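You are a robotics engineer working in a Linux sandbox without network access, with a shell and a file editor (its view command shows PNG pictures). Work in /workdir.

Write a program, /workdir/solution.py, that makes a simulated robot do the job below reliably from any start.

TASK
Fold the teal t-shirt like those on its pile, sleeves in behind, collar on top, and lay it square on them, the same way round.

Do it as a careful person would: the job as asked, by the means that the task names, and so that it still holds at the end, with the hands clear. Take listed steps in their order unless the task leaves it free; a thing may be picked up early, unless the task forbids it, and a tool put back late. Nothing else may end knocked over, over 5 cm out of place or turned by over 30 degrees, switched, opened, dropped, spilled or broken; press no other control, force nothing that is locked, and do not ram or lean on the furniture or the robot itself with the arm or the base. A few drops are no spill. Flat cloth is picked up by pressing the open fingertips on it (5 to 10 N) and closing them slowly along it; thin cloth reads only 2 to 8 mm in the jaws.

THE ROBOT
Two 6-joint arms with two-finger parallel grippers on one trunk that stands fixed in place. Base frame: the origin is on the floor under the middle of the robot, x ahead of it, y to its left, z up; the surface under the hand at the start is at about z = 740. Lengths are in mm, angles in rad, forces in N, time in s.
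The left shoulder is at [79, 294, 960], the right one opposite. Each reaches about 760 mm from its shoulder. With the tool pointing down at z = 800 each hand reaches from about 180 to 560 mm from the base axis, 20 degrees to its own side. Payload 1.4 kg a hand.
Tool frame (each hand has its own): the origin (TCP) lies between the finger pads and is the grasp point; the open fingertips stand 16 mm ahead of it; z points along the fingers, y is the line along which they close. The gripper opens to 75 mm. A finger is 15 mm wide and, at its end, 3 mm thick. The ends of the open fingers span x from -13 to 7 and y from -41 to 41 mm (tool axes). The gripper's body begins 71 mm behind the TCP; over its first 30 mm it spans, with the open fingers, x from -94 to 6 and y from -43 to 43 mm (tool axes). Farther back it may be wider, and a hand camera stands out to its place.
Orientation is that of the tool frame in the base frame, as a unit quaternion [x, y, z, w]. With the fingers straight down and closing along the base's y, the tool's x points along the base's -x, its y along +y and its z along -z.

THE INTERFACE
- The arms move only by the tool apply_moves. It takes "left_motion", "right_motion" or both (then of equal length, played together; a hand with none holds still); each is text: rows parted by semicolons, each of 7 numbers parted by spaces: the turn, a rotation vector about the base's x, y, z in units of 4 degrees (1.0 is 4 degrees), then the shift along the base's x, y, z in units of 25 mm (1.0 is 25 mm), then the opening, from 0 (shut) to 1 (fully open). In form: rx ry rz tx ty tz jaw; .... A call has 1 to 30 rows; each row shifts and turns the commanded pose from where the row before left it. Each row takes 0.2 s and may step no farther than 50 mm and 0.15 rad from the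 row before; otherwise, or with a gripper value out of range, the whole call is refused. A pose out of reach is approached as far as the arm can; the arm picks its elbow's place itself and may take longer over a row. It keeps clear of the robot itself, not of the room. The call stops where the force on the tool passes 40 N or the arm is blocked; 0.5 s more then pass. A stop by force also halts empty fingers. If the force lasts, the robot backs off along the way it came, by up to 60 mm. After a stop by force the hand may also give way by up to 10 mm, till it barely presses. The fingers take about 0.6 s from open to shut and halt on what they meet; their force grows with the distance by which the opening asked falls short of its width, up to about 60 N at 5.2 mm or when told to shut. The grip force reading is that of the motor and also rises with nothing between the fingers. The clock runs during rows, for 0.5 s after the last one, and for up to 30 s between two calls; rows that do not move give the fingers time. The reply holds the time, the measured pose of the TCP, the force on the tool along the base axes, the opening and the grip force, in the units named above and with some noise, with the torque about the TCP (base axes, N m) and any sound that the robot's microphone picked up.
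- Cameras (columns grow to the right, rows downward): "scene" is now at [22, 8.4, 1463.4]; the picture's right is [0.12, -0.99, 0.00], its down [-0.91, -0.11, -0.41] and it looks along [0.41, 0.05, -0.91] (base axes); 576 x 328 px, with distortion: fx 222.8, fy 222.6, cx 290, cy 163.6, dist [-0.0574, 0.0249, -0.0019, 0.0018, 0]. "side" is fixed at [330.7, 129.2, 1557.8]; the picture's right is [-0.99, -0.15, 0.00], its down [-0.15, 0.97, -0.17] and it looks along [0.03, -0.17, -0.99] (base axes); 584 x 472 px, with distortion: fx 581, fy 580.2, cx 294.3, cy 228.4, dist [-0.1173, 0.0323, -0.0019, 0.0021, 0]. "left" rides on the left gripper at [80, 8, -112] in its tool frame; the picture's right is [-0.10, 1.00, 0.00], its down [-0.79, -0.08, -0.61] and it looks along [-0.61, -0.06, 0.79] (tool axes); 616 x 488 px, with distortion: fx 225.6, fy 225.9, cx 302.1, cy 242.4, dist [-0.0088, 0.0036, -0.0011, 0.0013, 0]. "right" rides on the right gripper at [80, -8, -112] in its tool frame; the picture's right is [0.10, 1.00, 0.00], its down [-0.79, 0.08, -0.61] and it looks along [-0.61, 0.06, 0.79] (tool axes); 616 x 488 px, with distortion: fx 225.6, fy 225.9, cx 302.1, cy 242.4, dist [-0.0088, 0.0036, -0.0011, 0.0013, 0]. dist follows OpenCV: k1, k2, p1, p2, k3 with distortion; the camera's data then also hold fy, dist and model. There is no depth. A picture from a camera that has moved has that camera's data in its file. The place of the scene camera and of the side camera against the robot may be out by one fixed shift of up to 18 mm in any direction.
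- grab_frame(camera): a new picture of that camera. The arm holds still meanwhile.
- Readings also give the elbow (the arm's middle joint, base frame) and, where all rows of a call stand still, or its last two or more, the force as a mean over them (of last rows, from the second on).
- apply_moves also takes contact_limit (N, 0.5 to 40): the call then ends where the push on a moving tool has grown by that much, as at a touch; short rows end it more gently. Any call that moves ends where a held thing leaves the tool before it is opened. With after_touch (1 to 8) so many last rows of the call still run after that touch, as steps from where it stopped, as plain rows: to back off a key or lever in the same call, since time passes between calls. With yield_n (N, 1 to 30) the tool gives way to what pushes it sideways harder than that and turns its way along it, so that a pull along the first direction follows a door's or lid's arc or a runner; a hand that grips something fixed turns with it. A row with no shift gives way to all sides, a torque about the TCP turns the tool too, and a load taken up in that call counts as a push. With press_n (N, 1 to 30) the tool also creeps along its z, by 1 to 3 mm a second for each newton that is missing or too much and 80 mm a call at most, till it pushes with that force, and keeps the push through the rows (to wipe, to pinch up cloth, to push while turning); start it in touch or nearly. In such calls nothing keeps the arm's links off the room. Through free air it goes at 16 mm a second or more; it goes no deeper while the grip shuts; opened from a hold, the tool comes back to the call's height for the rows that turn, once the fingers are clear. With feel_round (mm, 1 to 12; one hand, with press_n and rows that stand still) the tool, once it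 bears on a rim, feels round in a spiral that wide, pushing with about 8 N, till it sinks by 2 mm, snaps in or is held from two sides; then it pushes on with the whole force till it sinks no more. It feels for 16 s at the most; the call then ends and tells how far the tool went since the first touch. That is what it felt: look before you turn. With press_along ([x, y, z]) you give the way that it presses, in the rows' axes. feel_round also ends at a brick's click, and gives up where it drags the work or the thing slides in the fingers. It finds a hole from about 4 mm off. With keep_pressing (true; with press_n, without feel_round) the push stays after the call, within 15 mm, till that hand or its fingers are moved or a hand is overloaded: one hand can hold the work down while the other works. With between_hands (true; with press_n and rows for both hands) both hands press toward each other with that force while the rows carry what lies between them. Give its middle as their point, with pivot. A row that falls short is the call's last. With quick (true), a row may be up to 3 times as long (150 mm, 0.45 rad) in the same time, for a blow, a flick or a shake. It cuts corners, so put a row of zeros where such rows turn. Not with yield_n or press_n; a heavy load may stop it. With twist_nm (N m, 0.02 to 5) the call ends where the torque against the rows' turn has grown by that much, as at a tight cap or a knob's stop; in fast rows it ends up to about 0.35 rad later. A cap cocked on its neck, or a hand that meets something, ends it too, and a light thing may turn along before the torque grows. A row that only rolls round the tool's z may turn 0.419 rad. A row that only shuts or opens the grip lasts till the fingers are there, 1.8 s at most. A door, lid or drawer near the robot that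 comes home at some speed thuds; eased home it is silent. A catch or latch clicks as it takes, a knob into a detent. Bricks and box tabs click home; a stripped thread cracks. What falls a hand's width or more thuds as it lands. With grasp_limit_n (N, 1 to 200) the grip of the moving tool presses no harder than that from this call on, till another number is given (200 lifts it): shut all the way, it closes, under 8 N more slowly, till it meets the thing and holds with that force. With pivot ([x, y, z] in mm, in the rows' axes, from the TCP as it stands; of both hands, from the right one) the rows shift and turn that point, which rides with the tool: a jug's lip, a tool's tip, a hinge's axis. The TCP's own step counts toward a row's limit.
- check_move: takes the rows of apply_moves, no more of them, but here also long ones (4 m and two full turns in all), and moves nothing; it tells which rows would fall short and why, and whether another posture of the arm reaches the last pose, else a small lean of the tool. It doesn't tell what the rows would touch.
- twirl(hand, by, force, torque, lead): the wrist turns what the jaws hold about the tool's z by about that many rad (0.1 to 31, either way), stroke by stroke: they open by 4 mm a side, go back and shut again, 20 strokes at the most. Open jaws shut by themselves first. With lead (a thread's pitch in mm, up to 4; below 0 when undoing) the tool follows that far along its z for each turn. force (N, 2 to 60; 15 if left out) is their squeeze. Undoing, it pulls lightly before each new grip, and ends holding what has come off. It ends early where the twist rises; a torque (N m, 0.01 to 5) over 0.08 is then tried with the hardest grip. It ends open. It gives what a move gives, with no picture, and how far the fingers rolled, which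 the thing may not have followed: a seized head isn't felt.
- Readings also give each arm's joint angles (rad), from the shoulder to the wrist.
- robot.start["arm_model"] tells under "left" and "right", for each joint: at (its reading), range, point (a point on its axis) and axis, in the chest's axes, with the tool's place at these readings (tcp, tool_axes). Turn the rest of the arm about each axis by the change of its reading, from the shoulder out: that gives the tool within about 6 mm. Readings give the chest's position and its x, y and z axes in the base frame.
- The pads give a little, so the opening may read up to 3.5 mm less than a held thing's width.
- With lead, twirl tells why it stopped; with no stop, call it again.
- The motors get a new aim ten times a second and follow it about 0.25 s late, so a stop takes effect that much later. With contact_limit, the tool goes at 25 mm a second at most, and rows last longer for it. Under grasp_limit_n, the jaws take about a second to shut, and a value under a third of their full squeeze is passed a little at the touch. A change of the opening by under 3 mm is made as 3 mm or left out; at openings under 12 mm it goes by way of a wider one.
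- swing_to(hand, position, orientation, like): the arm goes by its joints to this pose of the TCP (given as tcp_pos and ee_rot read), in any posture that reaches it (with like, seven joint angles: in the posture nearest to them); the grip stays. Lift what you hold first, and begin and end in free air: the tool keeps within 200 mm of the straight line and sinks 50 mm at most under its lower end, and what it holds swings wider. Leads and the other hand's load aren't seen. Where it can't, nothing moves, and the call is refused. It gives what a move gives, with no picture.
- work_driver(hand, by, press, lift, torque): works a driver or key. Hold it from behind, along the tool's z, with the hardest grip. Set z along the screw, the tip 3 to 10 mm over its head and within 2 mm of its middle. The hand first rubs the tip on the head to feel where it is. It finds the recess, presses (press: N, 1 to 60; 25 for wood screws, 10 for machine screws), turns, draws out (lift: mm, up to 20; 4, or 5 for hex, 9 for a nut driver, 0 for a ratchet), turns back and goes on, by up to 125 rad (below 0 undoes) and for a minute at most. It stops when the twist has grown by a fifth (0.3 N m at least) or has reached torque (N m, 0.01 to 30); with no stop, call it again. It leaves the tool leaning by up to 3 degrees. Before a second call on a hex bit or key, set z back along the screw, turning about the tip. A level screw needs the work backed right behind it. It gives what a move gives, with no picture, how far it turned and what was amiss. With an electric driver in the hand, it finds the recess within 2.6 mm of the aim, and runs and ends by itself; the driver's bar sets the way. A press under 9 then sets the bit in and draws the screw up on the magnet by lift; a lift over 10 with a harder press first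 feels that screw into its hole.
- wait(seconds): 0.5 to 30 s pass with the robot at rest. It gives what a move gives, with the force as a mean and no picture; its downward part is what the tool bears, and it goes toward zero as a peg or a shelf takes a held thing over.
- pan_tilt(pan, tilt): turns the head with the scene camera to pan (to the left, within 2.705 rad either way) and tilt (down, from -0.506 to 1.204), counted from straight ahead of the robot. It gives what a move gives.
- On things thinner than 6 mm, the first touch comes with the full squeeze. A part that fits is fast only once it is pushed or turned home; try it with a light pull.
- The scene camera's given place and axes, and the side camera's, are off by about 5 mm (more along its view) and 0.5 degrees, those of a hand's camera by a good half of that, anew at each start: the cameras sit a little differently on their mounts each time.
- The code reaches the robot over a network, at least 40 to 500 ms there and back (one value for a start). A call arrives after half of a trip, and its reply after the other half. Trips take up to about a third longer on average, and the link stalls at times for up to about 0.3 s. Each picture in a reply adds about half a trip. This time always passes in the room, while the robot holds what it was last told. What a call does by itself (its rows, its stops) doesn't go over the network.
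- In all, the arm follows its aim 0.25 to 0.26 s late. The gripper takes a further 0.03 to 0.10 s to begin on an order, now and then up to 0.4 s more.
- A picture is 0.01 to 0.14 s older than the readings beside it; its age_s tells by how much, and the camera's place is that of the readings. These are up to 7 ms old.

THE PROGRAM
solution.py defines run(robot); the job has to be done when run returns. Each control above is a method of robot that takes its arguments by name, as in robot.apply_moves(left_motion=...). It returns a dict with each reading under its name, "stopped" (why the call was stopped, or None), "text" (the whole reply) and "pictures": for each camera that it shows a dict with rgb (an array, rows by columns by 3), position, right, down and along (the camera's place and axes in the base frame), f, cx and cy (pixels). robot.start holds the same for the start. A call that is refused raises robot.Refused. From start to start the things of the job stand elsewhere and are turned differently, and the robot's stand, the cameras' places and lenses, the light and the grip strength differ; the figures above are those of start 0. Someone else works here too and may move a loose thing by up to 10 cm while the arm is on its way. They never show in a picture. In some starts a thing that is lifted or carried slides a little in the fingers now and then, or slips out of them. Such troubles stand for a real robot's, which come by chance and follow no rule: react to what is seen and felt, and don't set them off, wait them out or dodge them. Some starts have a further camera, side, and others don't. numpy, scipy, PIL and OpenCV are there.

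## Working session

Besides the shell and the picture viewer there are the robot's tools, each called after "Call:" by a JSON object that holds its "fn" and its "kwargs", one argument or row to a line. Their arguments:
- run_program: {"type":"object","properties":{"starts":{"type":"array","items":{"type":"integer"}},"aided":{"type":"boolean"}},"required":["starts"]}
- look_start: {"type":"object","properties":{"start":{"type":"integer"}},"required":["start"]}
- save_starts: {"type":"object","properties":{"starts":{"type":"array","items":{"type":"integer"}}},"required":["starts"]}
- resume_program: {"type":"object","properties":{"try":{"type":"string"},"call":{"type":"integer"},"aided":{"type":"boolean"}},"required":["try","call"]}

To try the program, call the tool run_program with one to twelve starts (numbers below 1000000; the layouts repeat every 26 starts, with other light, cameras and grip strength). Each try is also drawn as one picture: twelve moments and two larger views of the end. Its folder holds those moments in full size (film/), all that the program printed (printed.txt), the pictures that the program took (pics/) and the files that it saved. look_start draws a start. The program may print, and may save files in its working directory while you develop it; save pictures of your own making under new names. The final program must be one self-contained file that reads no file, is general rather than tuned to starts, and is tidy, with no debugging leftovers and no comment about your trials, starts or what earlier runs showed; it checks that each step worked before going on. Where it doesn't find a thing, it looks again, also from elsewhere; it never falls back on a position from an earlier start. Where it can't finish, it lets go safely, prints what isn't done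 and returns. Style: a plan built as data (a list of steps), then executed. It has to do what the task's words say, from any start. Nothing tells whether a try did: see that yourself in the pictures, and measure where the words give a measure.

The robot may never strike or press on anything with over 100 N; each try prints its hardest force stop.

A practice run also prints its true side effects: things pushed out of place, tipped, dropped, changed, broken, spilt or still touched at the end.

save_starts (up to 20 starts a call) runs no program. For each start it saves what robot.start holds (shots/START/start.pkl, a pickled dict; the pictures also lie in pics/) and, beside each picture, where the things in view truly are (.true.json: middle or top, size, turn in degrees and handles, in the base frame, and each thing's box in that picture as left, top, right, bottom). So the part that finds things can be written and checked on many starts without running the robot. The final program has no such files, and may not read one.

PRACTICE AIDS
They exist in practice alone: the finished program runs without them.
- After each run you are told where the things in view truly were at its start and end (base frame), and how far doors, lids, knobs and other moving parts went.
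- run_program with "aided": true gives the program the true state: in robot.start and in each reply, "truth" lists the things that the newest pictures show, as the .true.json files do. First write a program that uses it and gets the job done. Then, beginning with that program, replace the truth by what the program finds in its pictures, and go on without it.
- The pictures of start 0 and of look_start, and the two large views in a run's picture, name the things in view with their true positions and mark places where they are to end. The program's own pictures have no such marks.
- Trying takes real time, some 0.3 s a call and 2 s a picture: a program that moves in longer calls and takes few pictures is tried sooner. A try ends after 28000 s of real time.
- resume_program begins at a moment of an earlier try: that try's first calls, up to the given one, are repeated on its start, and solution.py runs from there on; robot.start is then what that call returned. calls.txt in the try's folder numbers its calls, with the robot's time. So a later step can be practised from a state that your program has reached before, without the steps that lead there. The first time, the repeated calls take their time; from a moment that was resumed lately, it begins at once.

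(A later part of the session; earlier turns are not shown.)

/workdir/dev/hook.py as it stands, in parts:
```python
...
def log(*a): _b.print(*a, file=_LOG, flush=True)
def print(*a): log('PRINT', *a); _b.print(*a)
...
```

View /workdir/view/a.png

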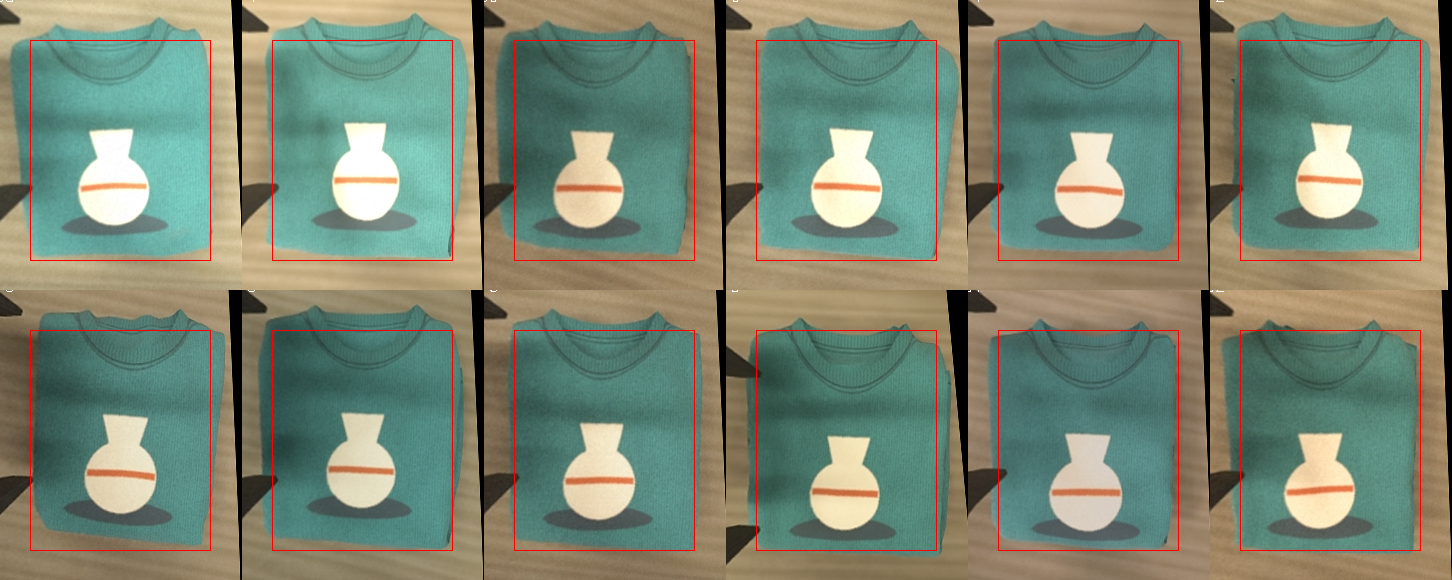

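```bash
cd /workdir && cat tools/corn.py | head -24; grep -n '^LENGTH\|^WIDTH\|LENGTH, \|^NECK\|^BOX\|PILE_TOP =' src/*.py; python3 tools/corn.py 055 056 2>&1 | cut -c1-170 | tail -28
```

```text
# corn.py RUN... : true own corners after each step, in the frame of the thing worked on
import sys,numpy as np
for d in sys.argv[1:]:
    L=open(f'/workdir/runs/{d}/log.txt').read().split('\n'); name=None; S=None; print(d)
    for i,l in enumerate(L):
        if l.startswith('== '): name=l[3:14]
        if l.startswith('STATE'):
            S=eval(l[6:]); T=[x for x in L[i:i+9] if x.startswith('   truth {')]
            if not T: continue
            T=eval(T[0][9:]); F=S['pile'] if S['laid'] else S['packet'] or S['shirt']
            P=[x for x in L[i:i+9] if x.startswith('   truth pile')]
            a=np.radians(F[2]); O=np.array(F[:2])
            if S['laid'] and P:
                c=eval(P[0][14:P[0].index(']')+1]); a=np.radians(float(P[0].split()[-1])); O=np.array(c[:2])-114.5*np.array([np.cos(a),np.sin(a)])
            R=np.array([[np.cos(a),np.sin(a)],[-np.sin(a),np.cos(a)]])
            f=lambda p:'(%4.0f%5.0f%3.0f)'%(*(R@(np.array(p[:2])-O)),p[2]-740)
            print('  %-11s'%name,*[f(p) for p in T['own_corners']],'neck',f(T['neck']),'top',T['top_z']-740)
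src/a_geom.py:24:PILE_TOP = TABLE + 42
src/a_geom.py:113:LENGTH, WIDTH = 229.0, 189.0
src/a_geom.py:115:BOX = joined(*[[(0, WIDTH / 2), (LENGTH, WIDTH / 2)]] * 2)
src/a_geom.py:116:NECK, MOTIF_TO_NECK = vec(216, 0), 147
Traceback (most recent call last):
  File "/workdir/tools/corn.py", line 4, in <module>
    L=open(f'/workdir/runs/{d}/log.txt').read().split('\n'); name=None; S=None; print(d)
      ~~~~^^^^^^^^^^^^^^^^^^^^^^^^^^^^^^
FileNotFoundError: [Errno 2] No such file or directory: '/workdir/runs/055/log.txt'
```

```bash
cd /workdir && grep 'truth {' runs/056_start273/log.txt | tail -1 | cut -c1-420; cat > tools/edges.py <<'E'
import sys,glob,numpy as np
R=[]
for r in sys.argv[1:]:
  for d in sorted(glob.glob(f'/workdir/runs/{r}_*')):
    L=open(d+'/log.txt').read().split('\n')
    I=[i for i,l in enumerate(L[:-2]) if l.startswith('   truth {') and L[i+1].startswith('   truth pile') and L[i+2].startswith('   truth pile')]
    i=I[-1]; T=eval(L[i][9:])
    if T['neck'][2]<770: continue
    row=[]
    for P in L[i+1:i+3]:
        c=eval(P[14:P.index(']')+1]); a=np.radians(float(P.split()[-1])); M=np.array([[np.cos(a),np.sin(a)],[-np.sin(a),np.cos(a)]])
        C=(np.array(T['corners'])[:,:2]-c[:2])@M.T
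        row+=[C[:,0].min()+114.5,C[:,0].max()-114.5,C[:,1].max()-94.5,C[:,1].min()+94.5]
        if len(row)==4: row+=list(M@(np.array(T['neck'][:2])-c[:2])-(101.5,0))
    R.append(row); print(d[-12:].replace('start','').split('/')[-1],'upper: near far left right',np.round(row[:4]).astype(int),'neck',np.round(row[4:6]).astype(int),'lower',np.round(row[6:]).astype(int),'top',T['top_z']-782)
print(np.mean(R,0).round(),np.std(R,0).round())
E
python3 tools/edges.py 055 056
```

```text
   truth {'own_corners': [[583.0, -529.0, 794.0], [552.0, -570.0, 788.0], [547.0, -512.0, 803.0], [540.0, -603.0, 798.0]], 'neck': [613.0, -549.0, 783.0], 'top_z': 816.0, 'corners': [[398.0, -480.0, 799.0], [394.0, -631.0, 804.0], [603.0, -642.0, 779.0], [607.0, -455.0, 784.0]], 'centre': [498.0, -552.0, 796.0], 'lies_open': 0.27}
055_158 upper: near far left right [11 -6  4  4] neck [12  9] lower [ -4 -21  -3  -1] top 36.0
055_163 upper: near far left right [  0 -12   9   4] neck [ 5 13] lower [-13 -22   9   1] top 36.0
055_170 upper: near far left right [ -6 -21 -10   5] neck [-8 -6] lower [-16 -28 -14  -3] top 35.0
055_174 upper: near far left right [  0  -8 -11  -3] neck [  8 -11] lower [ -9 -17  -7   0] top 36.0
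055_181 upper: near far left right [11 -5 12  7] neck [14 18] lower [  6 -10   8   3] top 37.0
055_261 upper: near far left right [  4 -25  12  13] neck [-6 11] lower [ -8 -36   6   6] top 32.0
055_263 upper: near far left right [  1 -20   6   9] neck [-6  1] lower [ -8 -28   0   3] top 34.0
055_264 upper: near far left right [  1 -14   8   6] neck [ 3 13] lower [ -9 -27   9  11] top 33.0
055_265 upper: near far left right [  1  -8 -18  -7] neck [  8 -13] lower [ -4 -17 -13  -2] top 33.0
055_266 upper: near far left right [ -3 -15   4  14] neck [-1 10] lower [ -8 -26   7  10] top 33.0
055_268 upper: near far left right [-1 -4 20 13] neck [ 3 18] lower [-10 -14  15   8] top 36.0
055_269 upper: near far left right [ -1 -25   6   8] neck [-4 10] lower [ -7 -30   2   4] top 33.0
056_158 upper: near far left right [ 1 -6 18  8] neck [ 7 15] lower [ -9 -16  11   1] top 33.0
056_174 upper: near far left right [  3 -11  -2  -2] neck [12  3] lower [ -4 -18   0  -1] top 38.0
056_270 upper: near far left right [ -3  -7 -12 -13] neck [  9 -12] lower [ -9 -16  -7  -5] top 30.0
056_271 upper: near far left right [  9 -11   7   8] neck [6 2] lower [ -2 -23   5   6] top 32.0
056_272 upper: near far left right [ 8 -9  0 -3] neck [12 -2] lower [ -3 -22  10   6] top 34.0
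056_273 upper: near far left right [  1  -3 -17 -14] neck [ 10 -17] lower [-11 -15 -20 -18] top 34.0
056_275 upper: near far left right [ 1 -8  6  6] neck [15  0] lower [ -4 -13   6   6] top 32.0
056_276 upper: near far left right [ -2 -14   1   2] neck [4 4] lower [ -8 -23   7   9] top 33.0
056_279 upper: near far left right [-10 -29   1   1] neck [-7 -2] lower [-19 -38  -6  -6] top 36.0
056_281 upper: near far left right [ -4 -24   1   9] neck [-8 -3] lower [ -8 -31   0   7] top 36.0
056_282 upper: near far left right [ -6 -22  16  14] neck [-4 12] lower [-13 -28  18  11] top 33.0
[  1. -13.   3.   4.   4.   3.  -8. -23.   2.   3.] [ 5.  8. 10.  8.  7. 10.  5.  7.  9.  7.]
```

```bash
cd /workdir && grep -h '^PRINT' runs/04[5-9]_*/log.txt runs/05*/log.txt 2>/dev/null | sort | uniq -c; cat build.sh; cat src/a_geom.py src/e_carry.py
```

```text
      1 PRINT draw the shirt within reach: the fingers get no hold of the cloth
      5 PRINT fold the hem up to the collar: the fingers get no hold of the cloth
      7 PRINT fold the hem up to the collar: the left hand cannot get to its place
     10 PRINT fold the hem up to the collar: the right hand cannot get to its place
      1 PRINT fold the left side in: the arm was stopped
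      1 PRINT fold the left side in: the cloth has slipped from the fingers
      1 PRINT turn the left hem corner in: the cloth has slipped from the fingers
      7 PRINT turn the right hem corner in: the cloth has slipped from the fingers
#!/bin/bash
# build.sh [extra dev files...]
cd /workdir; cat src/[a-z]_*.py "$@" > solution.py; python3 -c "import ast;ast.parse(open('solution.py').read())"
"""Folds the flat t-shirt like those on its pile and lays it square on them.

The shirt lies face down. It is drawn within reach of both hands, its sides and sleeves are folded onto its back
and its hem up to the collar. The folded shirt is turned round, the pile is slid up beside it, and it is turned
over onto the pile, which then is slid back. PLAN, at the end of the file, lists these steps and their checks.

Lengths are in mm and angles in degrees, but for joint angles, which are in rad.
"""
from collections import namedtuple
from contextlib import suppress
from functools import cache

import cv2
import numpy as np
from scipy.optimize import least_squares
from scipy.spatial import cKDTree
from scipy.spatial.transform import Rotation as Rot

HANDS = ("left", "right")
SIDE = {"left": 1, "right": -1}
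UP = np.array([0.0, 0.0, 1.0])
TABLE = 740.0           # nominal height of the table top
CLOTH = TABLE + 2       # height of the flat shirt's outline
PILE_TOP = TABLE + 42
JAW_MAX = 75.0


class Trouble(Exception):
    """A step cannot be finished."""


# ---------------------------------------------------------------- plane geometry

def vec(*values):
    return np.array(values, float)


def at(xy, z):
    return vec(xy[0], xy[1], z)


def heading(degrees):
    return vec(np.cos(np.radians(degrees)), np.sin(np.radians(degrees)))


def bearing(v):
    return float(np.degrees(np.arctan2(v[1], v[0])))


def wrap(degrees):
    return (degrees + 180) % 360 - 180


def turn(rotvec_degrees):
    return Rot.from_rotvec(np.radians(rotvec_degrees)).as_matrix()


def angle_between(a, b):
    """Angle in degrees between two rotation matrices."""
    return float(np.degrees(np.arccos(np.clip((np.sum(a * b) - 1) / 2, -1, 1))))


class Frame:
    """A frame on the table: u runs from hem to collar, v to the left of that."""

    def __init__(self, origin, yaw):
        self.origin, self.yaw = vec(*origin[:2]), float(yaw)
        self.u, self.v = heading(yaw), heading(yaw + 90)

    def xy(self, u, v):
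        return self.origin + u * self.u + v * self.v

    def to_world(self, uv):
        return self.origin + np.asarray(uv) @ np.array([self.u, self.v])

    def to_local(self, xy):
        return (np.asarray(xy)[..., :2] - self.origin) @ np.array([self.u, self.v]).T


class Outline:
    """A closed polygon that tells how far points lie outside it."""

    def __init__(self, corners):
        self.corners = np.array(corners, float)
        following = np.roll(self.corners, -1, 0)
        area = np.sum(self.corners[:, 0] * following[:, 1] - self.corners[:, 1] * following[:, 0])
        points, normals = [], []
        for a, b in zip(self.corners, following):
            length = np.linalg.norm(b - a)
            count = max(1, int(length))
            points.append(a + np.outer((np.arange(count) + 0.5) / count, b - a))
            normals.append(np.tile(np.sign(area) * vec(b[1] - a[1], a[0] - b[0]) / length, (count, 1)))
        self.points, self.normals = np.vstack(points), np.vstack(normals)
        self.tree = cKDTree(self.points)

    def distance(self, points):
        gap, nearest = self.tree.query(points)
        across = np.sum((points - self.points[nearest]) * self.normals[nearest], 1)
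        return np.where(gap > 2, np.sign(across) * gap, across)


def joined(left_half, right_half):
    return Outline(left_half + [(u, -v) for u, v in right_half[::-1] if v])


# The flat shirt, from the middle of its hem: hem corner, armpit, cuff, shoulder, collar.
SHIRT_HALF = [(0, 166.5), (262, 167.5), (249, 204), (340, 261), (375, 206), (410, 142),
              (428, 98), (438, 74), (452, 54), (441, 35), (436, 0)]
CORNER_HALF = [(0, 82), (250, 160)] + SHIRT_HALF[2:]    # with the hem's corner turned in
STRIP_HALF = [(0, 84), (425, 94)] + SHIRT_HALF[-4:]     # with the whole side folded in
SHIRT = joined(SHIRT_HALF, SHIRT_HALF)
# A folded shirt, from the middle of its folded edge.
LENGTH, WIDTH = 229.0, 189.0
FOLDED = joined(*[[(3, 70), (8, 80), (100, 86), (195, 91), (210, 88), (217, 68), (226, 60), (219, 40), (215, 0)]] * 2)
BOX = joined(*[[(0, WIDTH / 2), (LENGTH, WIDTH / 2)]] * 2)
NECK, MOTIF_TO_NECK = vec(216, 0), 147
# The seam of the collar's front, from the neck.
COLLAR_SEAM = np.array([(0.0105 * v**2 + 9.4e-7 * v**4 - 52, v) for v in range(-54, 55, 3)])


def middle(folded):
    return folded.xy(LENGTH / 2, 0)


def around(centre, yaw):
    """The frame of a folded shirt with its middle at a place."""
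    return Frame(centre - LENGTH / 2 * heading(yaw), yaw)


# ---------------------------------------------------------------- pinching and carrying

class Grip:
    """A pinch: one finger stays on `spot` while the other closes on it from the bearing `outward`."""

    def __init__(self, spot, outward, axes, opening, z=TABLE):
        self.spot, self.outward, self.axes, self.opening, self.z = spot, heading(outward), axes, opening, z

    def waypoint(self, height):
        between = self.spot + self.outward * self.opening / 2
        return at(between, self.z + heel(self.axes) + height), self.axes, self.opening

    def deeper(self, by):
        """The grip moved in from the cloth's edge, and a little the way that the fingers lean."""
        outward, inward = bearing(self.outward), self.axes[:2, 2] - self.outward
        return Grip(self.spot + by * inward, outward, dipped(self.axes, outward, by / 5), self.opening, self.z)


def dipped(axes, outward, degrees):
    """Tool axes with the outer finger lowered, so that it doesn't ride over the cloth's edge."""
    return turn(degrees * at(heading(outward + 90), 0)) @ axes


def heel(axes):
    """How far the corners of leaning fingertips stand below their middle."""
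    return max(13 * axes[2, 0], -7 * axes[2, 0])


def room(hand, tips, axes):
    return min(slack(hand, tip, axes) for tip in tips)


def room_along(ways):
    return min(slack(hand, *waypoint[:2]) for hand, way in ways.items() for waypoint in way)


def best_of(choices, room_of):
    """The first choice that leaves room, or else the least cramped one."""
    best = (-np.inf, None)
    for choice in choices:
        space = room_of(choice)
        if space >= 0:
            return choice
        if space > best[0]:
            best = (space, choice)
    return best[1]


def fitting(hand, tips, choices):
    """The first of some tool axes with which the hand gets to all the places."""
    return best_of(choices, lambda axes: room(hand, tips, axes))


def nearest_first(values, wish):
    return sorted(values, key=lambda value: abs(value - wish))


def pinch_axes(hand, tips, yaw, outward, dip, lean=0):
    """Tool axes that lean only about the line between the fingertips, as near to `lean` as can be."""
    leans = nearest_first(range(-40, 52, 2), lean)
    return fitting(hand, tips, (dipped(hand_pose(yaw, t, yaw), outward, dip) for t in leans))


LEANS = np.array([hand_pose(0, lean, toward) @ FINGERS_DOWN.T
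                  for lean in range(0, 60, 5) for toward in range(0, 360, 15) if lean or not toward])


def free_axes(hand, tips, yaw, wish):
    """Tool axes of a given yaw, leaning any way, as near to the wish as can be."""
    choices = LEANS @ hand_pose(yaw)
    return fitting(hand, tips, choices[np.argsort(-np.sum(choices * wish, (1, 2)))])


def rolled_axes(hand, tips, axes, line, wish=0):
    """Tool axes turned about a level line, as near to the wished angle as can be. That doesn't twist a held edge."""
    return fitting(hand, tips, (turn(-t * at(line, 0)) @ axes for t in nearest_first(range(-40, 64, 2), wish)))


def arc(start, end, count, height=0.5):
    """Waypoints with shut jaws along half an ellipse, `height` times as high as half its span."""
    (a, axes), (b, last_axes) = start, end
    spin = Rot.from_matrix(last_axes @ axes.T).as_rotvec(degrees=True)
    way = []
    for f in np.arange(1, count + 1) / count:
        tip = a + (b - a) * (1 - np.cos(np.pi * f)) / 2
        tip[2] = a[2] + (b[2] - a[2]) * min(1, f * 2.6) + height * np.linalg.norm((b - a)[:2]) / 2 * np.sin(np.pi * f)
        way.append((tip, turn(f * spin) @ axes, 0))
    return way


def glide(start, end, f):
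    """The frame a part f of the way from one frame to another, by an even turn about one point."""
    swing = wrap(end.yaw - start.yaw)
    chord = f * np.sinc(f * swing / 360) / np.sinc(swing / 360) * (end.origin - start.origin)
    return Frame(Frame(start.origin, (f - 1) * swing / 2).xy(*chord), start.yaw + f * swing)


def apart(a, b):
    """How far the middles of two folded shirts lie apart, and by how many degrees they differ."""
    return np.linalg.norm(middle(a) - middle(b)), abs(wrap(a.yaw - b.yaw))


def clearance(outline, frame, pile):
    return BOX.distance(pile.to_local(frame.to_world(outline.points[::10]))).min()
```

```bash
cd /workdir && cat src/d_vision.py
```

```text
# ---------------------------------------------------------------- seeing

class View:
    """A picture with its camera's place. Finds the teal cloth and its edges against the table."""

    def __init__(self, picture):
        self.rgb = np.asarray(picture["rgb"], np.float32)
        self.position = vec(*picture["position"])
        self.axes = np.array([picture[k] for k in ("right", "down", "along")], float).T
        fx, fy = picture["f"], picture.get("fy", picture["f"])
        self.lens = np.array([[fx, 0, picture["cx"]], [0, fy, picture["cy"]], [0, 0, 1]])
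        self.dist = vec(*picture.get("dist", np.zeros(5)))
        red, green, blue = cv2.split(cv2.GaussianBlur(self.rgb, (0, 0), 0.7))
        self.light = (red + green + blue) / 3
        tealness, warmth = (green - red) / (green + red + 20), (red - blue) / (red + blue + 20)
        cloth = (tealness > 0.08) & (blue > 0.7 * green) & (blue < 1.25 * green)
        cloth = cv2.morphologyEx(cloth.astype(np.uint8), cv2.MORPH_OPEN, np.ones((3, 3))) > 0
        beside = (cv2.dilate(cloth.astype(np.uint8), np.ones((19, 19))) > 0) & (tealness < 0.02) & (warmth > 0.05)
        if cloth.sum() < 50 or beside.sum() < 50:
            self.teal = np.full(red.shape, -1, np.float32)
            self.wood = self.garment = self.motif = np.zeros(red.shape, bool)
            return
        high, low = np.median(tealness[cloth]), np.median(tealness[beside])
        self.teal = (2 * tealness - high - low) / (high - low)       # +1 on the cloth, -1 on the table
        self.teal[cv2.dilate(cloth.astype(np.uint8), np.ones((5, 5))) == 0] = -1
        self.wood = (warmth > 0.45 * np.median(warmth[beside])) & (self.light > 0.45 * np.median(self.light[beside]))
        self.motif = filled(self.teal > 0, cv2.convexHull) & (self.teal < 0) & (blue > 1.25 * np.median(blue[beside]))
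        self.garment = filled((self.teal > 0) | self.motif)
        self.wood &= ~self.garment

    def edge_pixels(self):
        """Places in the picture where the cloth ends and the table shows beside it."""
        fine = cv2.resize(self.teal, None, fx=3, fy=3, interpolation=cv2.INTER_LINEAR)
        found = [np.zeros((0, 2))]
        for contour in cv2.findContours((fine > 0).astype(np.uint8), cv2.RETR_EXTERNAL, cv2.CHAIN_APPROX_NONE)[0]:
            if cv2.contourArea(contour) < 2500:
                continue
            line = (contour[:, 0] + 0.5) / 3 - 0.5
            along = np.roll(line, -5, 0) - np.roll(line, 5, 0)
            outward = np.c_[-along[:, 1], along[:, 0]] / np.maximum(np.linalg.norm(along, axis=1), 1e-6)[:, None]
            column, row = np.round(line + 3.5 * outward).astype(int).T
            inside = (column > 0) & (row > 0) & (column < self.teal.shape[1] - 1) & (row < self.teal.shape[0] - 1)
            inside[inside] = self.wood[row[inside], column[inside]]
            found.append((line + outward / 6)[inside][::2])
        return np.vstack(found)

    def rays(self, pixels):
        """Directions of pixels in the camera's axes."""
        if not len(pixels):
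            return np.zeros((0, 3))
        flat = cv2.undistortPoints(np.asarray(pixels, float)[:, None], self.lens, self.dist)[:, 0]
        return np.c_[flat, np.ones(len(flat))]

    def pixels(self, points):
        x, y, z = np.moveaxis((points - self.position) @ self.axes, -1, 0)
        x, y = x / np.maximum(z, 1), y / np.maximum(z, 1)
        r = np.minimum(x * x + y * y, 4)
        k1, k2, p1, p2, k3 = self.dist
        scale = 1 + r * (k1 + r * (k2 + r * k3))
        return np.stack([self.lens[0, 2] + self.lens[0, 0] * (x * scale + 2 * p1 * x * y + p2 * (r + 2 * x * x)),
                         self.lens[1, 2] + self.lens[1, 1] * (y * scale + 2 * p2 * x * y + p1 * (r + 2 * y * y))], -1)

    def edges(self, z=CLOTH):
        """The cloth's edge points, taken to lie at height z."""
        return meet_level(self.position, self.rays(self.edge_pixels()) @ self.axes.T, z)[0]

    def sample(self, image, xy, z, outside=0.0):
        """An image's values at an array of points at height z."""
        where = self.pixels(np.concatenate([xy, np.full(xy.shape[:-1] + (1,), z)], -1)).astype(np.float32)
        return cv2.remap(np.asarray(image, np.float32), where[..., 0], where[..., 1], cv2.INTER_LINEAR,
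                         borderMode=cv2.BORDER_CONSTANT, borderValue=outside)


def filled(mask, shape=lambda contour: contour):
    """A mask with each of its patches filled out to its outline, or to a shape made from that."""
    result = np.zeros(mask.shape, np.uint8)
    for contour in cv2.findContours(mask.astype(np.uint8), cv2.RETR_EXTERNAL, cv2.CHAIN_APPROX_SIMPLE)[0]:
        cv2.fillPoly(result, [shape(contour)], 1)
    return result > 0


def meet_level(origin, directions, z):
    """Where rays meet the level z, and how long they are there."""
    depth = (z - origin[2]) / np.minimum(directions[:, 2], -0.05)
    return origin[:2] + directions[:, :2] * depth[:, None], depth * np.linalg.norm(directions, axis=1)


def find_motif(view, z):
    """The middle of the largest patch of bright print on the cloth, taken to lie at height z."""
    places = grid(Frame((0, 0), 0), np.arange(150, 950, 2.0), np.arange(-850, 500, 2.0))
    patches = (view.sample(view.motif, places, z) > 0.5).astype(np.uint8)
    _, labels = cv2.connectedComponents(cv2.morphologyEx(patches, cv2.MORPH_CLOSE, np.ones((7, 7))))
    sizes = np.bincount(labels.ravel())[1:]
    if not len(sizes) or sizes.max() < 250:
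        raise Trouble("no pile of folded shirts is in view")
    return places[labels == np.argmax(sizes) + 1].mean(0)


def find_neck(view, frame, z):
    """The u and v of the neck of a shirt that lies face up, from the dark seam of its collar; None if unseen."""
    us, vs, centre = np.arange(100, 300.0), np.arange(-150, 151.0), (62, 70)
    places = grid(frame, us, vs)
    shade = view.sample(np.log(view.rgb[..., 1] + 5), places, z)
    lines = np.clip(cv2.GaussianBlur(shade, (0, 0), 5) - cv2.GaussianBlur(shade, (0, 0), 1.5), -0.05, 0.05)
    lines *= cv2.erode((view.sample(view.teal, places, z) > 0.3).astype(np.uint8), np.ones((9, 9)))
    seam = np.zeros((71, 141), np.float32)
    cv2.polylines(seam, [np.round(COLLAR_SEAM + centre)[:, ::-1].astype(np.int32)], False, 1, 2)
    _, score, _, (j, i) = cv2.minMaxLoc(cv2.matchTemplate(lines, seam / seam.sum(), cv2.TM_CCORR))
    return vec(us[i + centre[0]], vs[j + centre[1]]) if score > 0.02 else None


def grid(frame, us, vs):
    return frame.to_world(np.stack(np.meshgrid(us, vs, indexing="ij"), -1))


def search(view, outline, z, ignore=None, yaws=range(-180, 180, 6)):
    """The frame in which an outline is best filled with cloth and free of it around, and how well (up to 1)."""
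    cell, world = 5.0, Frame((0, 0), 0)
    xs, ys = np.arange(-150, 1250, cell), np.arange(-1150, 1000, cell)
    places = grid(world, xs, ys)
    seen = view.sample(np.where(view.garment, 1, np.where(view.wood, -1, 0)), places, z)
    if ignore is not None:
        seen[ignore(places)] = 0
    centre = (outline.corners.min(0) + outline.corners.max(0)) / 2
    radius = int(np.max(np.linalg.norm(outline.corners - centre, axis=1)) / cell) + 7
    best = (-np.inf, None)
    for yaw in yaws:
        shape = np.zeros((2 * radius + 1,) * 2, np.uint8)
        corners = Frame((0, 0), yaw).to_world(outline.corners - centre) / cell + radius
        cv2.fillPoly(shape, [np.round(corners[:, ::-1]).astype(np.int32)], 1)
        kernel = 2.0 * shape - cv2.dilate(shape, np.ones((11, 11)))
        _, score, _, (j, i) = cv2.minMaxLoc(cv2.matchTemplate(seen, kernel.astype(np.float32), cv2.TM_CCORR))
        score /= np.abs(kernel).sum()
        if score > best[0]:
            best = (score, Frame(Frame(places[i + radius, j + radius], yaw).xy(*-centre), yaw))
    return best[1], best[0]


def robust_fit(residuals, start, scales):
    """Least squares that heeds outliers less and less."""
    for scale in scales:
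        result = least_squares(residuals, start, loss="cauchy", f_scale=scale, max_nfev=12)
        start = result.x
    return result


def fit_frame(points, outline, guess, scales, elastic=False):
    """The frame in which an outline runs through the points. An elastic one may be wider or narrower at either end."""
    def residuals(x):
        local = Frame(x[:2], x[2]).to_local(points)
        local[:, 1] /= 1 + elastic * (x[3] + x[4] * local[:, 0] / LENGTH) / 100
        return np.r_[outline.distance(local), 0.2 * x[3:]]

    x = robust_fit(residuals, vec(*guess.origin, guess.yaw, 0, 0), scales).x
    return Frame(x[:2], x[2])


def thinned(rows, count):
    return rows[np.linspace(0, len(rows) - 1, min(count, len(rows))).astype(int)]


def fit_pile(view, guess, motif, top, tie):
    """The frames of the pile's upper and lower shirt, from their joint outline and the middle of the print.

    `tie` is the weight given to their lying alike."""
    rays = view.rays(view.edge_pixels()) @ view.axes.T
    upper, lower = (meet_level(view.position, rays, z)[0] for z in (top - 8, TABLE + 9))
    near = np.minimum(FOLDED.distance(guess.to_local(upper)), FOLDED.distance(guess.to_local(lower))) < 30
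    if near.sum() < 80:
        raise Trouble("the pile is not in plain view")
    upper, lower = thinned(upper[near], 200), thinned(lower[near], 200)

    def residuals(x):
        above, below = around(x[:2], x[2]), around(x[3:5], x[5])
        gaps = np.minimum(FOLDED.distance(above.to_local(upper)), FOLDED.distance(below.to_local(lower)))
        return np.r_[gaps, np.full(40, above.to_local(motif)[1]), np.tile((x[:3] - x[3:]) * (1, 1, 3) * tie / 4, 16)]

    x = robust_fit(residuals, np.tile([*middle(guess), guess.yaw], 2), (12, 3)).x
    return around(x[:2], x[2]), around(x[3:5], x[5])


def camera_over_shirt(view, shirt, prior):
    """The camera's place and axes in the shirt's frame, from its outline, with their covariance; None if unsure."""
    rays = view.rays(view.edge_pixels())
    points, depth = meet_level(view.position, rays @ view.axes.T, CLOTH)
    near = np.abs(SHIRT.distance(shirt.to_local(points))) < 25 + depth * prior[1] / 25
    rays = thinned(rays[near & (depth < 1200)], 220)
    if len(rays) < 60:
        return None
    back = turn(-shirt.yaw * UP)
    position, axes = back @ (view.position - at(shirt.origin, 0)), back @ view.axes

    def residuals(x):
        points, depth = meet_level(position + x[:3], rays @ (turn(x[3:]) @ axes).T, CLOTH)
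        return np.r_[SHIRT.distance(points) * view.lens[0, 0] / depth, x[:3] / prior[0], x[3:] / prior[1]]

    result = robust_fit(residuals, np.zeros(6), (15, 4, 0.7))
    if np.mean(np.abs(result.fun[:-6]) < 0.8) < 0.6:
        return None
    return position + result.x[:3], turn(result.x[3:]) @ axes, 2 * np.linalg.inv(result.jac.T @ result.jac)


# ---------------------------------------------------------------- calibration

ARM_PRIOR = vec(0.9, 2, 2.5, 3, 1.6, 3, 0.5, 0.4, 3, 2, 3, 0.3, 0.3, 0.3)
ARM_USUAL = vec(0, -1, 1, -1.5, 0, 0, 0.4, 0.2, 0, 0, 0, 0, 0, 0)
HEAD_PRIOR = vec(11, 11, 11, 0.5, 0.5, 0.5)


def hand_camera(hand, read, view, model):
    """The true place and axes of a hand's camera, given the pose that the motors read."""
    q = inverse(hand, *read)[0]
    tip, axes, _ = forward(hand, q + joint_error(q, model))
    return (tip + axes @ (read[1].T @ (view.position - read[0]) + model[8:11]),
            axes @ turn(model[11:14]) @ read[1].T @ view.axes)


def calibrate(head_view, shirt, sights):
    """Fits the errors of both arms and of the head's camera to views of the flat shirt.

    A sight is (hand, pose as read, view, result of camera_over_shirt)."""
    head = camera_over_shirt(head_view, shirt, (12, 0.6))
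    if head is None:
        raise Trouble("the shirt's outline is not that of a t-shirt lying flat")

    def whitener(seen, noise):
        return np.linalg.inv(np.linalg.cholesky(seen[2] + np.diag(np.repeat(noise, 3) ** 2)))

    def misfit(position, axes, frame, seen):
        back = turn(-frame[2] * UP)
        return np.r_[back @ (position - at(frame, 0)) - seen[0],
                     Rot.from_matrix(back @ axes @ seen[1].T).as_rotvec(degrees=True)]

    head_weight, weights = whitener(head, (0.2, 0.02)), [whitener(s[3], (1.8, 0.3)) for s in sights]

    def residuals(x):
        models = {"left": x[9:23], "right": x[23:37]}
        parts = [head_weight @ misfit(head_view.position + x[3:6], turn(x[6:9]) @ head_view.axes, x[:3], head)]
        parts += [weight @ misfit(*hand_camera(hand, read, view, models[hand]), x[:3], seen)
                  for (hand, read, view, seen), weight in zip(sights, weights)]
        return np.concatenate(parts + [x[3:9] / HEAD_PRIOR] + [(m - ARM_USUAL) / ARM_PRIOR for m in models.values()])

    x = least_squares(residuals, np.r_[shirt.origin, shirt.yaw, np.zeros(6), ARM_USUAL, ARM_USUAL],
                      loss="soft_l1", f_scale=2, x_scale="jac", max_nfev=12).x
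    return {"left": x[9:23], "right": x[23:37]}, x[3:9], Frame(x[:2], x[2])
```

```bash
cd /workdir && grep -c '^PRINT' runs/04[5-9]_*/log.txt runs/05*/log.txt 2>/dev/null | grep -v ':0' | tr '\n' ' '; grep -l 'been moved' runs/*/log.txt runs/*/printed.txt 2>/dev/null | head; sed -i 's/^def arc(start, end, count, height=0.5):/def arc(start, end, count):/; s/"""Waypoints with shut jaws along half an ellipse, `height` times as high as half its span."""/"""Waypoints with shut jaws along half an ellipse, a quarter as high as it is long."""/; s/ + height \* np.linalg.norm((b - a)\[:2\]) \/ 2 \* np.sin/ + np.linalg.norm((b - a)[:2]) \/ 4 * np.sin/' src/e_carry.py; grep -n 'arc(' src/*.py; sed -n '/^def arc/,/return way/p' src/e_carry.py; ./build.sh; python3 -m pyflakes solution.py 2>&1 | head; awk 'length>120' solution.py | wc -l; wc -l solution.py
```

```text
runs/045_start11/log.txt:1 runs/045_start14/log.txt:5 runs/045_start17/log.txt:2 runs/045_start19/log.txt:5 runs/045_start23/log.txt:4 runs/045_start25/log.txt:4 runs/047_start111/log.txt:4 runs/047_start40/log.txt:1 runs/047_start43/log.txt:2 runs/050_start130/log.txt:1 runs/050_start136/log.txt:1 runs/050_start141/log.txt:1 runs/052_start156/log.txt:1 runs/055_start261/log.txt:1 runs/025_start6/log.txt
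runs/030_start13/log.txt
runs/025_start6/printed.txt
runs/030_start13/printed.txt
src/e_carry.py:81:def arc(start, end, count):
src/g_job.py:287:        self.carry({hand: arc(self.rig.pose(hand), (target, axes), 14)}, 40)
src/g_job.py:359:            ways[hand] = arc(self.rig.pose(hand), (target, axes), 20)
def arc(start, end, count):
    """Waypoints with shut jaws along half an ellipse, a quarter as high as it is long."""
    (a, axes), (b, last_axes) = start, end
    spin = Rot.from_matrix(last_axes @ axes.T).as_rotvec(degrees=True)
    way = []
    for f in np.arange(1, count + 1) / count:
        tip = a + (b - a) * (1 - np.cos(np.pi * f)) / 2
        tip[2] = a[2] + (b[2] - a[2]) * min(1, f * 2.6) + np.linalg.norm((b - a)[:2]) / 4 * np.sin(np.pi * f)
        way.append((tip, turn(f * spin) @ axes, 0))
    return way
python3.13: No module named pyflakes
0
1457 solution.py
```

Call:
{"fn": "run_program", "kwargs": {
  "starts": [410,411,412,413,414,415,416,417,418,419,420,421]
}}

```text
start 410: the program ran to its end; ended at 407 s after 197 calls; force stops 0; side effects: none; picture: runs/057_start410/film.png
truly, at the start (base frame, mm): teal t-shirt middle [591.0, 49.0, 742.0], its own corners (two of the hem, then the upper outer ends) [[318.0, -32.0, 742.0], [426.0, 282.0, 742.0], [782.0, 250.0, 743.0], [617.0, -227.0, 743.0]], the middle of its top edge [782.0, -17.0, 742.0], 100% lying open
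truly, at the end (base frame, mm): teal t-shirt middle [568.0, -431.0, 795.0], its own corners (two of the hem, then the upper outer ends) [[651.0, -412.0, 787.0], [604.0, -481.0, 789.0], [638.0, -395.0, 801.0], [603.0, -492.0, 800.0]], the middle of its top edge [690.0, -466.0, 779.0], 29% lying open

start 411: the program ran to its end; ended at 355 s after 177 calls; force stops 0; side effects: none; picture: runs/057_start411/film.png
truly, at the start (base frame, mm): teal t-shirt middle [506.0, 104.0, 742.0], its own corners (two of the hem, then the upper outer ends) [[248.0, -17.0, 742.0], [309.0, 310.0, 742.0], [665.0, 331.0, 743.0], [572.0, -165.0, 743.0]], the middle of its top edge [705.0, 67.0, 742.0], 100% lying open; folded teal t-shirt middle [397.0, -353.0, 771.0], turned -111.0 degrees; folded teal t-shirt middle [406.0, -350.0, 750.0], turned -113.0 degrees
truly, at the end (base frame, mm): teal t-shirt middle [393.0, -343.0, 793.0], its own corners (two of the hem, then the upper outer ends) [[493.0, -322.0, 791.0], [447.0, -428.0, 791.0], [455.0, -329.0, 799.0], [423.0, -393.0, 787.0]], the middle of its top edge [498.0, -399.0, 783.0], 30% lying open; folded teal t-shirt middle [401.0, -358.0, 771.0], turned -119.0 degrees; folded teal t-shirt middle [411.0, -356.0, 750.0], turned -118.0 degrees
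fold the left side in: the cloth has slipped from the fingers

start 412: the program ran to its end; ended at 294 s after 156 calls; force stops 0; side effects: none; picture: runs/057_start412/film.png
truly, at the start (base frame, mm): teal t-shirt middle [450.0, 110.0, 742.0], its own corners (two of the hem, then the upper outer ends) [[271.0, -112.0, 742.0], [182.0, 209.0, 742.0], [493.0, 384.0, 743.0], [628.0, -103.0, 743.0]], the middle of its top edge [645.0, 164.0, 742.0], 100% lying open
truly, at the end (base frame, mm): teal t-shirt middle [445.0, -394.0, 794.0], its own corners (two of the hem, then the upper outer ends) [[530.0, -354.0, 787.0], [545.0, -425.0, 793.0], [471.0, -335.0, 802.0], [490.0, -441.0, 793.0]], the middle of its top edge [554.0, -392.0, 790.0], 26% lying open; folded teal t-shirt middle [467.0, -402.0, 771.0], turned -94.0 degrees; folded teal t-shirt middle [475.0, -404.0, 750.0], turned -94.0 degrees

start 413: the program ran to its end; ended at 327 s after 175 calls; force stops 0; side effects: none; picture: runs/057_start413/film.png
truly, at the start (base frame, mm): teal t-shirt middle [508.0, -28.0, 742.0], its own corners (two of the hem, then the upper outer ends) [[231.0, -98.0, 742.0], [353.0, 211.0, 742.0], [707.0, 164.0, 743.0], [522.0, -305.0, 743.0]], the middle of its top edge [696.0, -103.0, 742.0], 100% lying open
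truly, at the end (base frame, mm): teal t-shirt middle [510.0, -482.0, 795.0], its own corners (two of the hem, then the upper outer ends) [[574.0, -422.0, 791.0], [571.0, -502.0, 795.0], [547.0, -426.0, 800.0], [574.0, -517.0, 797.0]], the middle of its top edge [627.0, -444.0, 783.0], 29% lying open; folded teal t-shirt middle [520.0, -471.0, 771.0], turned -73.0 degrees; folded teal t-shirt middle [530.0, -467.0, 750.0], turned -75.0 degrees

start 414: the program ran to its end; ended at 334 s after 152 calls; force stops 0; side effects: none; picture: runs/057_start414/film.png
truly, at the start (base frame, mm): teal t-shirt middle [460.0, -55.0, 742.0], its own corners (two of the hem, then the upper outer ends) [[236.0, -230.0, 742.0], [222.0, 102.0, 742.0], [565.0, 202.0, 743.0], [585.0, -302.0, 743.0]], the middle of its top edge [663.0, -46.0, 742.0], 100% lying open; folded teal t-shirt middle [360.0, -378.0, 771.0], turned -86.0 degrees; folded teal t-shirt middle [372.0, -371.0, 750.0], turned -89.0 degrees
truly, at the end (base frame, mm): teal t-shirt middle [342.0, -374.0, 792.0], its own corners (two of the hem, then the upper outer ends) [[426.0, -341.0, 789.0], [410.0, -443.0, 795.0], [386.0, -347.0, 792.0], [384.0, -421.0, 797.0]], the middle of its top edge [465.0, -375.0, 783.0], 32% lying open; folded teal t-shirt middle [359.0, -381.0, 771.0], turned -91.0 degrees; folded teal t-shirt middle [367.0, -382.0, 750.0], turned -93.0 degrees

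start 415: the program ran to its end; ended at 342 s after 170 calls; force stops 0; side effects: none; picture: runs/057_start415/film.png
truly, at the start (base frame, mm): teal t-shirt middle [448.0, 12.0, 742.0], its own corners (two of the hem, then the upper outer ends) [[186.0, -101.0, 742.0], [258.0, 224.0, 742.0], [615.0, 233.0, 743.0], [505.0, -260.0, 743.0]], the middle of its top edge [646.0, -32.0, 742.0], 100% lying open; folded teal t-shirt middle [428.0, -429.0, 771.0], turned -115.0 degrees; folded teal t-shirt middle [437.0, -425.0, 750.0], turned -118.0 degrees
truly, at the end (base frame, mm): teal t-shirt middle [422.0, -413.0, 796.0], its own corners (two of the hem, then the upper outer ends) [[501.0, -418.0, 787.0], [490.0, -483.0, 790.0], [472.0, -385.0, 804.0], [443.0, -483.0, 799.0]], the middle of its top edge [527.0, -459.0, 782.0], 28% lying open; folded teal t-shirt middle [421.0, -421.0, 771.0], turned -115.0 degrees; folded teal t-shirt middle [432.0, -421.0, 750.0], turned -115.0 degrees

start 416: the program ran to its end; ended at 450 s after 219 calls; force stops 0; side effects: none; picture: runs/057_start416/film.png
truly, at the start (base frame, mm): teal t-shirt middle [473.0, 32.0, 742.0], its own corners (two of the hem, then the upper outer ends) [[245.0, -138.0, 742.0], [239.0, 195.0, 742.0], [584.0, 286.0, 743.0], [592.0, -218.0, 743.0]], the middle of its top edge [676.0, 36.0, 742.0], 100% lying open; folded teal t-shirt middle [546.0, -398.0, 771.0], turned -121.0 degrees; folded teal t-shirt middle [554.0, -395.0, 750.0], turned -124.0 degrees
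truly, at the end (base frame, mm): teal t-shirt middle [554.0, -405.0, 796.0], its own corners (two of the hem, then the upper outer ends) [[628.0, -377.0, 790.0], [600.0, -457.0, 788.0], [615.0, -372.0, 808.0], [580.0, -470.0, 795.0]], the middle of its top edge [661.0, -460.0, 781.0], 28% lying open

start 417: the program ran to its end; ended at 620 s after 278 calls; force stops 0; side effects: tee pile was pushed out of place; picture: runs/057_start417/film.png
truly, at the start (base frame, mm): teal t-shirt middle [485.0, -4.0, 742.0], its own corners (two of the hem, then the upper outer ends) [[277.0, -199.0, 742.0], [234.0, 132.0, 742.0], [567.0, 261.0, 743.0], [631.0, -240.0, 743.0]], the middle of its top edge [686.0, 22.0, 742.0], 100% lying open; folded teal t-shirt middle [403.0, -489.0, 771.0], turned -59.0 degrees; folded teal t-shirt middle [408.0, -484.0, 750.0], turned -62.0 degrees
truly, at the end (base frame, mm): teal t-shirt middle [320.0, -142.0, 796.0], its own corners (two of the hem, then the upper outer ends) [[406.0, -101.0, 787.0], [366.0, -177.0, 797.0], [363.0, -84.0, 807.0], [371.0, -183.0, 804.0]], the middle of its top edge [436.0, -137.0, 783.0], 28% lying open
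lay the shirt on the pile: the right hand cannot get to its place
pull it square on the pile: the right hand cannot get to its place
pull it square on the pile: the right hand cannot get to its place
pull it square on the pile: the right hand cannot get to its place
pull it square on the pile: the right hand cannot get to its place
slide the pile back: the right hand cannot get to its place
slide the pile back: the right hand cannot get to its place
slide the pile back: the right hand cannot get to its place
slide the pile back: the right hand cannot get to its place
slide the pile back: the right hand cannot get to its place
slide the pile back: the right hand cannot get to its place
slide the pile back: the right hand cannot get to its place
slide the pile back: the right hand cannot get to its place
slide the pile back: the right hand cannot get to its place
slide the pile back: the right hand cannot get to its place
slide the pile back: the right hand cannot get to its place
slide the pile back: the right hand cannot get to its place
slide the pile back: the right hand cannot get to its place
Not done: pull it square on the pile; slide the pile back

start 418: the program ran to its end; ended at 348 s after 189 calls; force stops 0; side effects: none; picture: runs/057_start418/film.png
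truly, at the start (base frame, mm): teal t-shirt middle [517.0, -72.0, 742.0], its own corners (two of the hem, then the upper outer ends) [[370.0, -317.0, 742.0], [238.0, -12.0, 742.0], [522.0, 205.0, 743.0], [722.0, -259.0, 743.0]], the middle of its top edge [703.0, 8.0, 742.0], 100% lying open; folded teal t-shirt middle [441.0, -503.0, 771.0], turned -70.0 degrees; folded teal t-shirt middle [450.0, -494.0, 750.0], turned -72.0 degrees
truly, at the end (base frame, mm): teal t-shirt middle [436.0, -487.0, 794.0], its own corners (two of the hem, then the upper outer ends) [[492.0, -421.0, 787.0], [491.0, -527.0, 798.0], [477.0, -437.0, 800.0], [486.0, -538.0, 802.0]], the middle of its top edge [559.0, -466.0, 777.0], 29% lying open; folded teal t-shirt middle [441.0, -488.0, 771.0], turned -83.0 degrees; folded teal t-shirt middle [455.0, -484.0, 750.0], turned -85.0 degrees

start 419: the program ran to its end; ended at 340 s after 166 calls; force stops 0; side effects: none; picture: runs/057_start419/film.png
truly, at the start (base frame, mm): teal t-shirt middle [425.0, -92.0, 742.0], its own corners (two of the hem, then the upper outer ends) [[214.0, -284.0, 742.0], [176.0, 47.0, 742.0], [511.0, 171.0, 743.0], [568.0, -330.0, 743.0]], the middle of its top edge [627.0, -69.0, 742.0], 100% lying open; folded teal t-shirt middle [382.0, -457.0, 771.0], turned -67.0 degrees; folded teal t-shirt middle [390.0, -450.0, 750.0], turned -69.0 degrees
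truly, at the end (base frame, mm): teal t-shirt middle [377.0, -457.0, 798.0], its own corners (two of the hem, then the upper outer ends) [[430.0, -380.0, 787.0], [459.0, -441.0, 800.0], [398.0, -388.0, 805.0], [437.0, -504.0, 788.0]], the middle of its top edge [474.0, -418.0, 783.0], 25% lying open; folded teal t-shirt middle [389.0, -456.0, 771.0], turned -73.0 degrees; folded teal t-shirt middle [400.0, -450.0, 750.0], turned -72.0 degrees
lay the shirt on the pile: the left hand cannot get to its place

start 420: the program ran to its end; ended at 310 s after 164 calls; force stops 0; side effects: none; picture: runs/057_start420/film.png
truly, at the start (base frame, mm): teal t-shirt middle [508.0, -12.0, 742.0], its own corners (two of the hem, then the upper outer ends) [[314.0, -221.0, 742.0], [248.0, 105.0, 742.0], [570.0, 258.0, 743.0], [671.0, -236.0, 743.0]], the middle of its top edge [707.0, 29.0, 742.0], 100% lying open; folded teal t-shirt middle [352.0, -499.0, 771.0], turned -88.0 degrees; folded teal t-shirt middle [362.0, -494.0, 750.0], turned -91.0 degrees
truly, at the end (base frame, mm): teal t-shirt middle [346.0, -502.0, 796.0], its own corners (two of the hem, then the upper outer ends) [[433.0, -464.0, 789.0], [395.0, -546.0, 795.0], [395.0, -450.0, 807.0], [401.0, -537.0, 794.0]], the middle of its top edge [463.0, -511.0, 783.0], 29% lying open; folded teal t-shirt middle [364.0, -501.0, 771.0], turned -93.0 degrees; folded teal t-shirt middle [371.0, -504.0, 750.0], turned -93.0 degrees

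start 421: the program ran to its end; ended at 342 s after 178 calls; force stops 0; side effects: none; picture: runs/057_start421/film.png
truly, at the start (base frame, mm): teal t-shirt middle [459.0, -104.0, 742.0], its own corners (two of the hem, then the upper outer ends) [[221.0, -261.0, 742.0], [235.0, 72.0, 742.0], [585.0, 143.0, 743.0], [563.0, -361.0, 743.0]], the middle of its top edge [662.0, -113.0, 742.0], 100% lying open; folded teal t-shirt middle [457.0, -447.0, 771.0], turned -104.0 degrees; folded teal t-shirt middle [466.0, -447.0, 750.0], turned -106.0 degrees
truly, at the end (base frame, mm): teal t-shirt middle [437.0, -445.0, 793.0], its own corners (two of the hem, then the upper outer ends) [[538.0, -426.0, 788.0], [490.0, -518.0, 797.0], [497.0, -403.0, 806.0], [469.0, -493.0, 788.0]], the middle of its top edge [552.0, -477.0, 783.0], 31% lying open; folded teal t-shirt middle [453.0, -442.0, 771.0], turned -103.0 degrees; folded teal t-shirt middle [460.0, -449.0, 750.0], turned -101.0 degrees
```

```bash
cd /workdir && ls runs/057_start417 runs/057_start417/film | tr '\n' ' '; sed -n '1,3p;135,178p' runs/057_start417/calls.txt | cut -c1-110; ls runs/057_start417/pics | grep -v json | tail -32 | tr '\n' ' '
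```

```text
runs/057_start417: calls.txt film film.png pics printed.txt solution.py  runs/057_start417/film: 00_0s.png 01_36s.png 02_83s.png 03_117s.png 04_164s.png 05_213s.png 06_285s.png 07_346s.png 08_395s.png 09_457s.png 10_559s.png 11_620s.png 1 3.4 s apply_moves
2 4.8 s pan_tilt
3 5.2 s grab_frame
135 290.0 s apply_moves
136 290.4 s grab_frame
137 296.2 s apply_moves
138 297.7 s apply_moves
139 299.2 s apply_moves
140 304.5 s apply_moves
141 305.5 s apply_moves
142 306.6 s apply_moves
143 312.3 s apply_moves
144 313.8 s apply_moves
145 315.2 s apply_moves
146 320.5 s apply_moves
147 321.6 s apply_moves
148 322.6 s apply_moves
149 328.3 s apply_moves
150 329.8 s apply_moves
151 331.3 s apply_moves
152 336.6 s apply_moves
153 337.7 s apply_moves
154 338.8 s apply_moves
155 344.4 s apply_moves
156 345.9 s apply_moves
157 347.4 s apply_moves
158 352.7 s apply_moves
159 353.8 s apply_moves
160 354.8 s apply_moves
161 355.2 s grab_frame
162 361.4 s apply_moves
163 362.6 s apply_moves
164 363.9 s apply_moves
165 365.1 s apply_moves
166 367.4 s apply_moves
167 372.9 s apply_moves
168 374.0 s apply_moves
169 375.1 s apply_moves
170 375.4 s grab_frame
171 381.7 s apply_moves
172 383.0 s apply_moves
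173 384.2 s apply_moves
174 385.5 s apply_moves
175 387.7 s apply_moves
176 393.2 s apply_moves
177 394.3 s apply_moves
178 395.4 s apply_moves
078_scene.png 079_scene.png 081_scene.png 082_right.png 095_scene.png 096_scene.png 098_scene.png 109_scene.png 110_scene.png 112_scene.png 124_scene.png 125_scene.png 127_scene.png 134_scene.png 135_scene.png 137_right.png 141_scene.png 160_scene.png 188_scene.png 198_scene.png 208_scene.png 217_scene.png 226_scene.png 235_scene.png 244_scene.png 253_scene.png 262_scene.png 271_scene.png 280_scene.png 289_scene.png 298_scene.png 307_scene.png 
```

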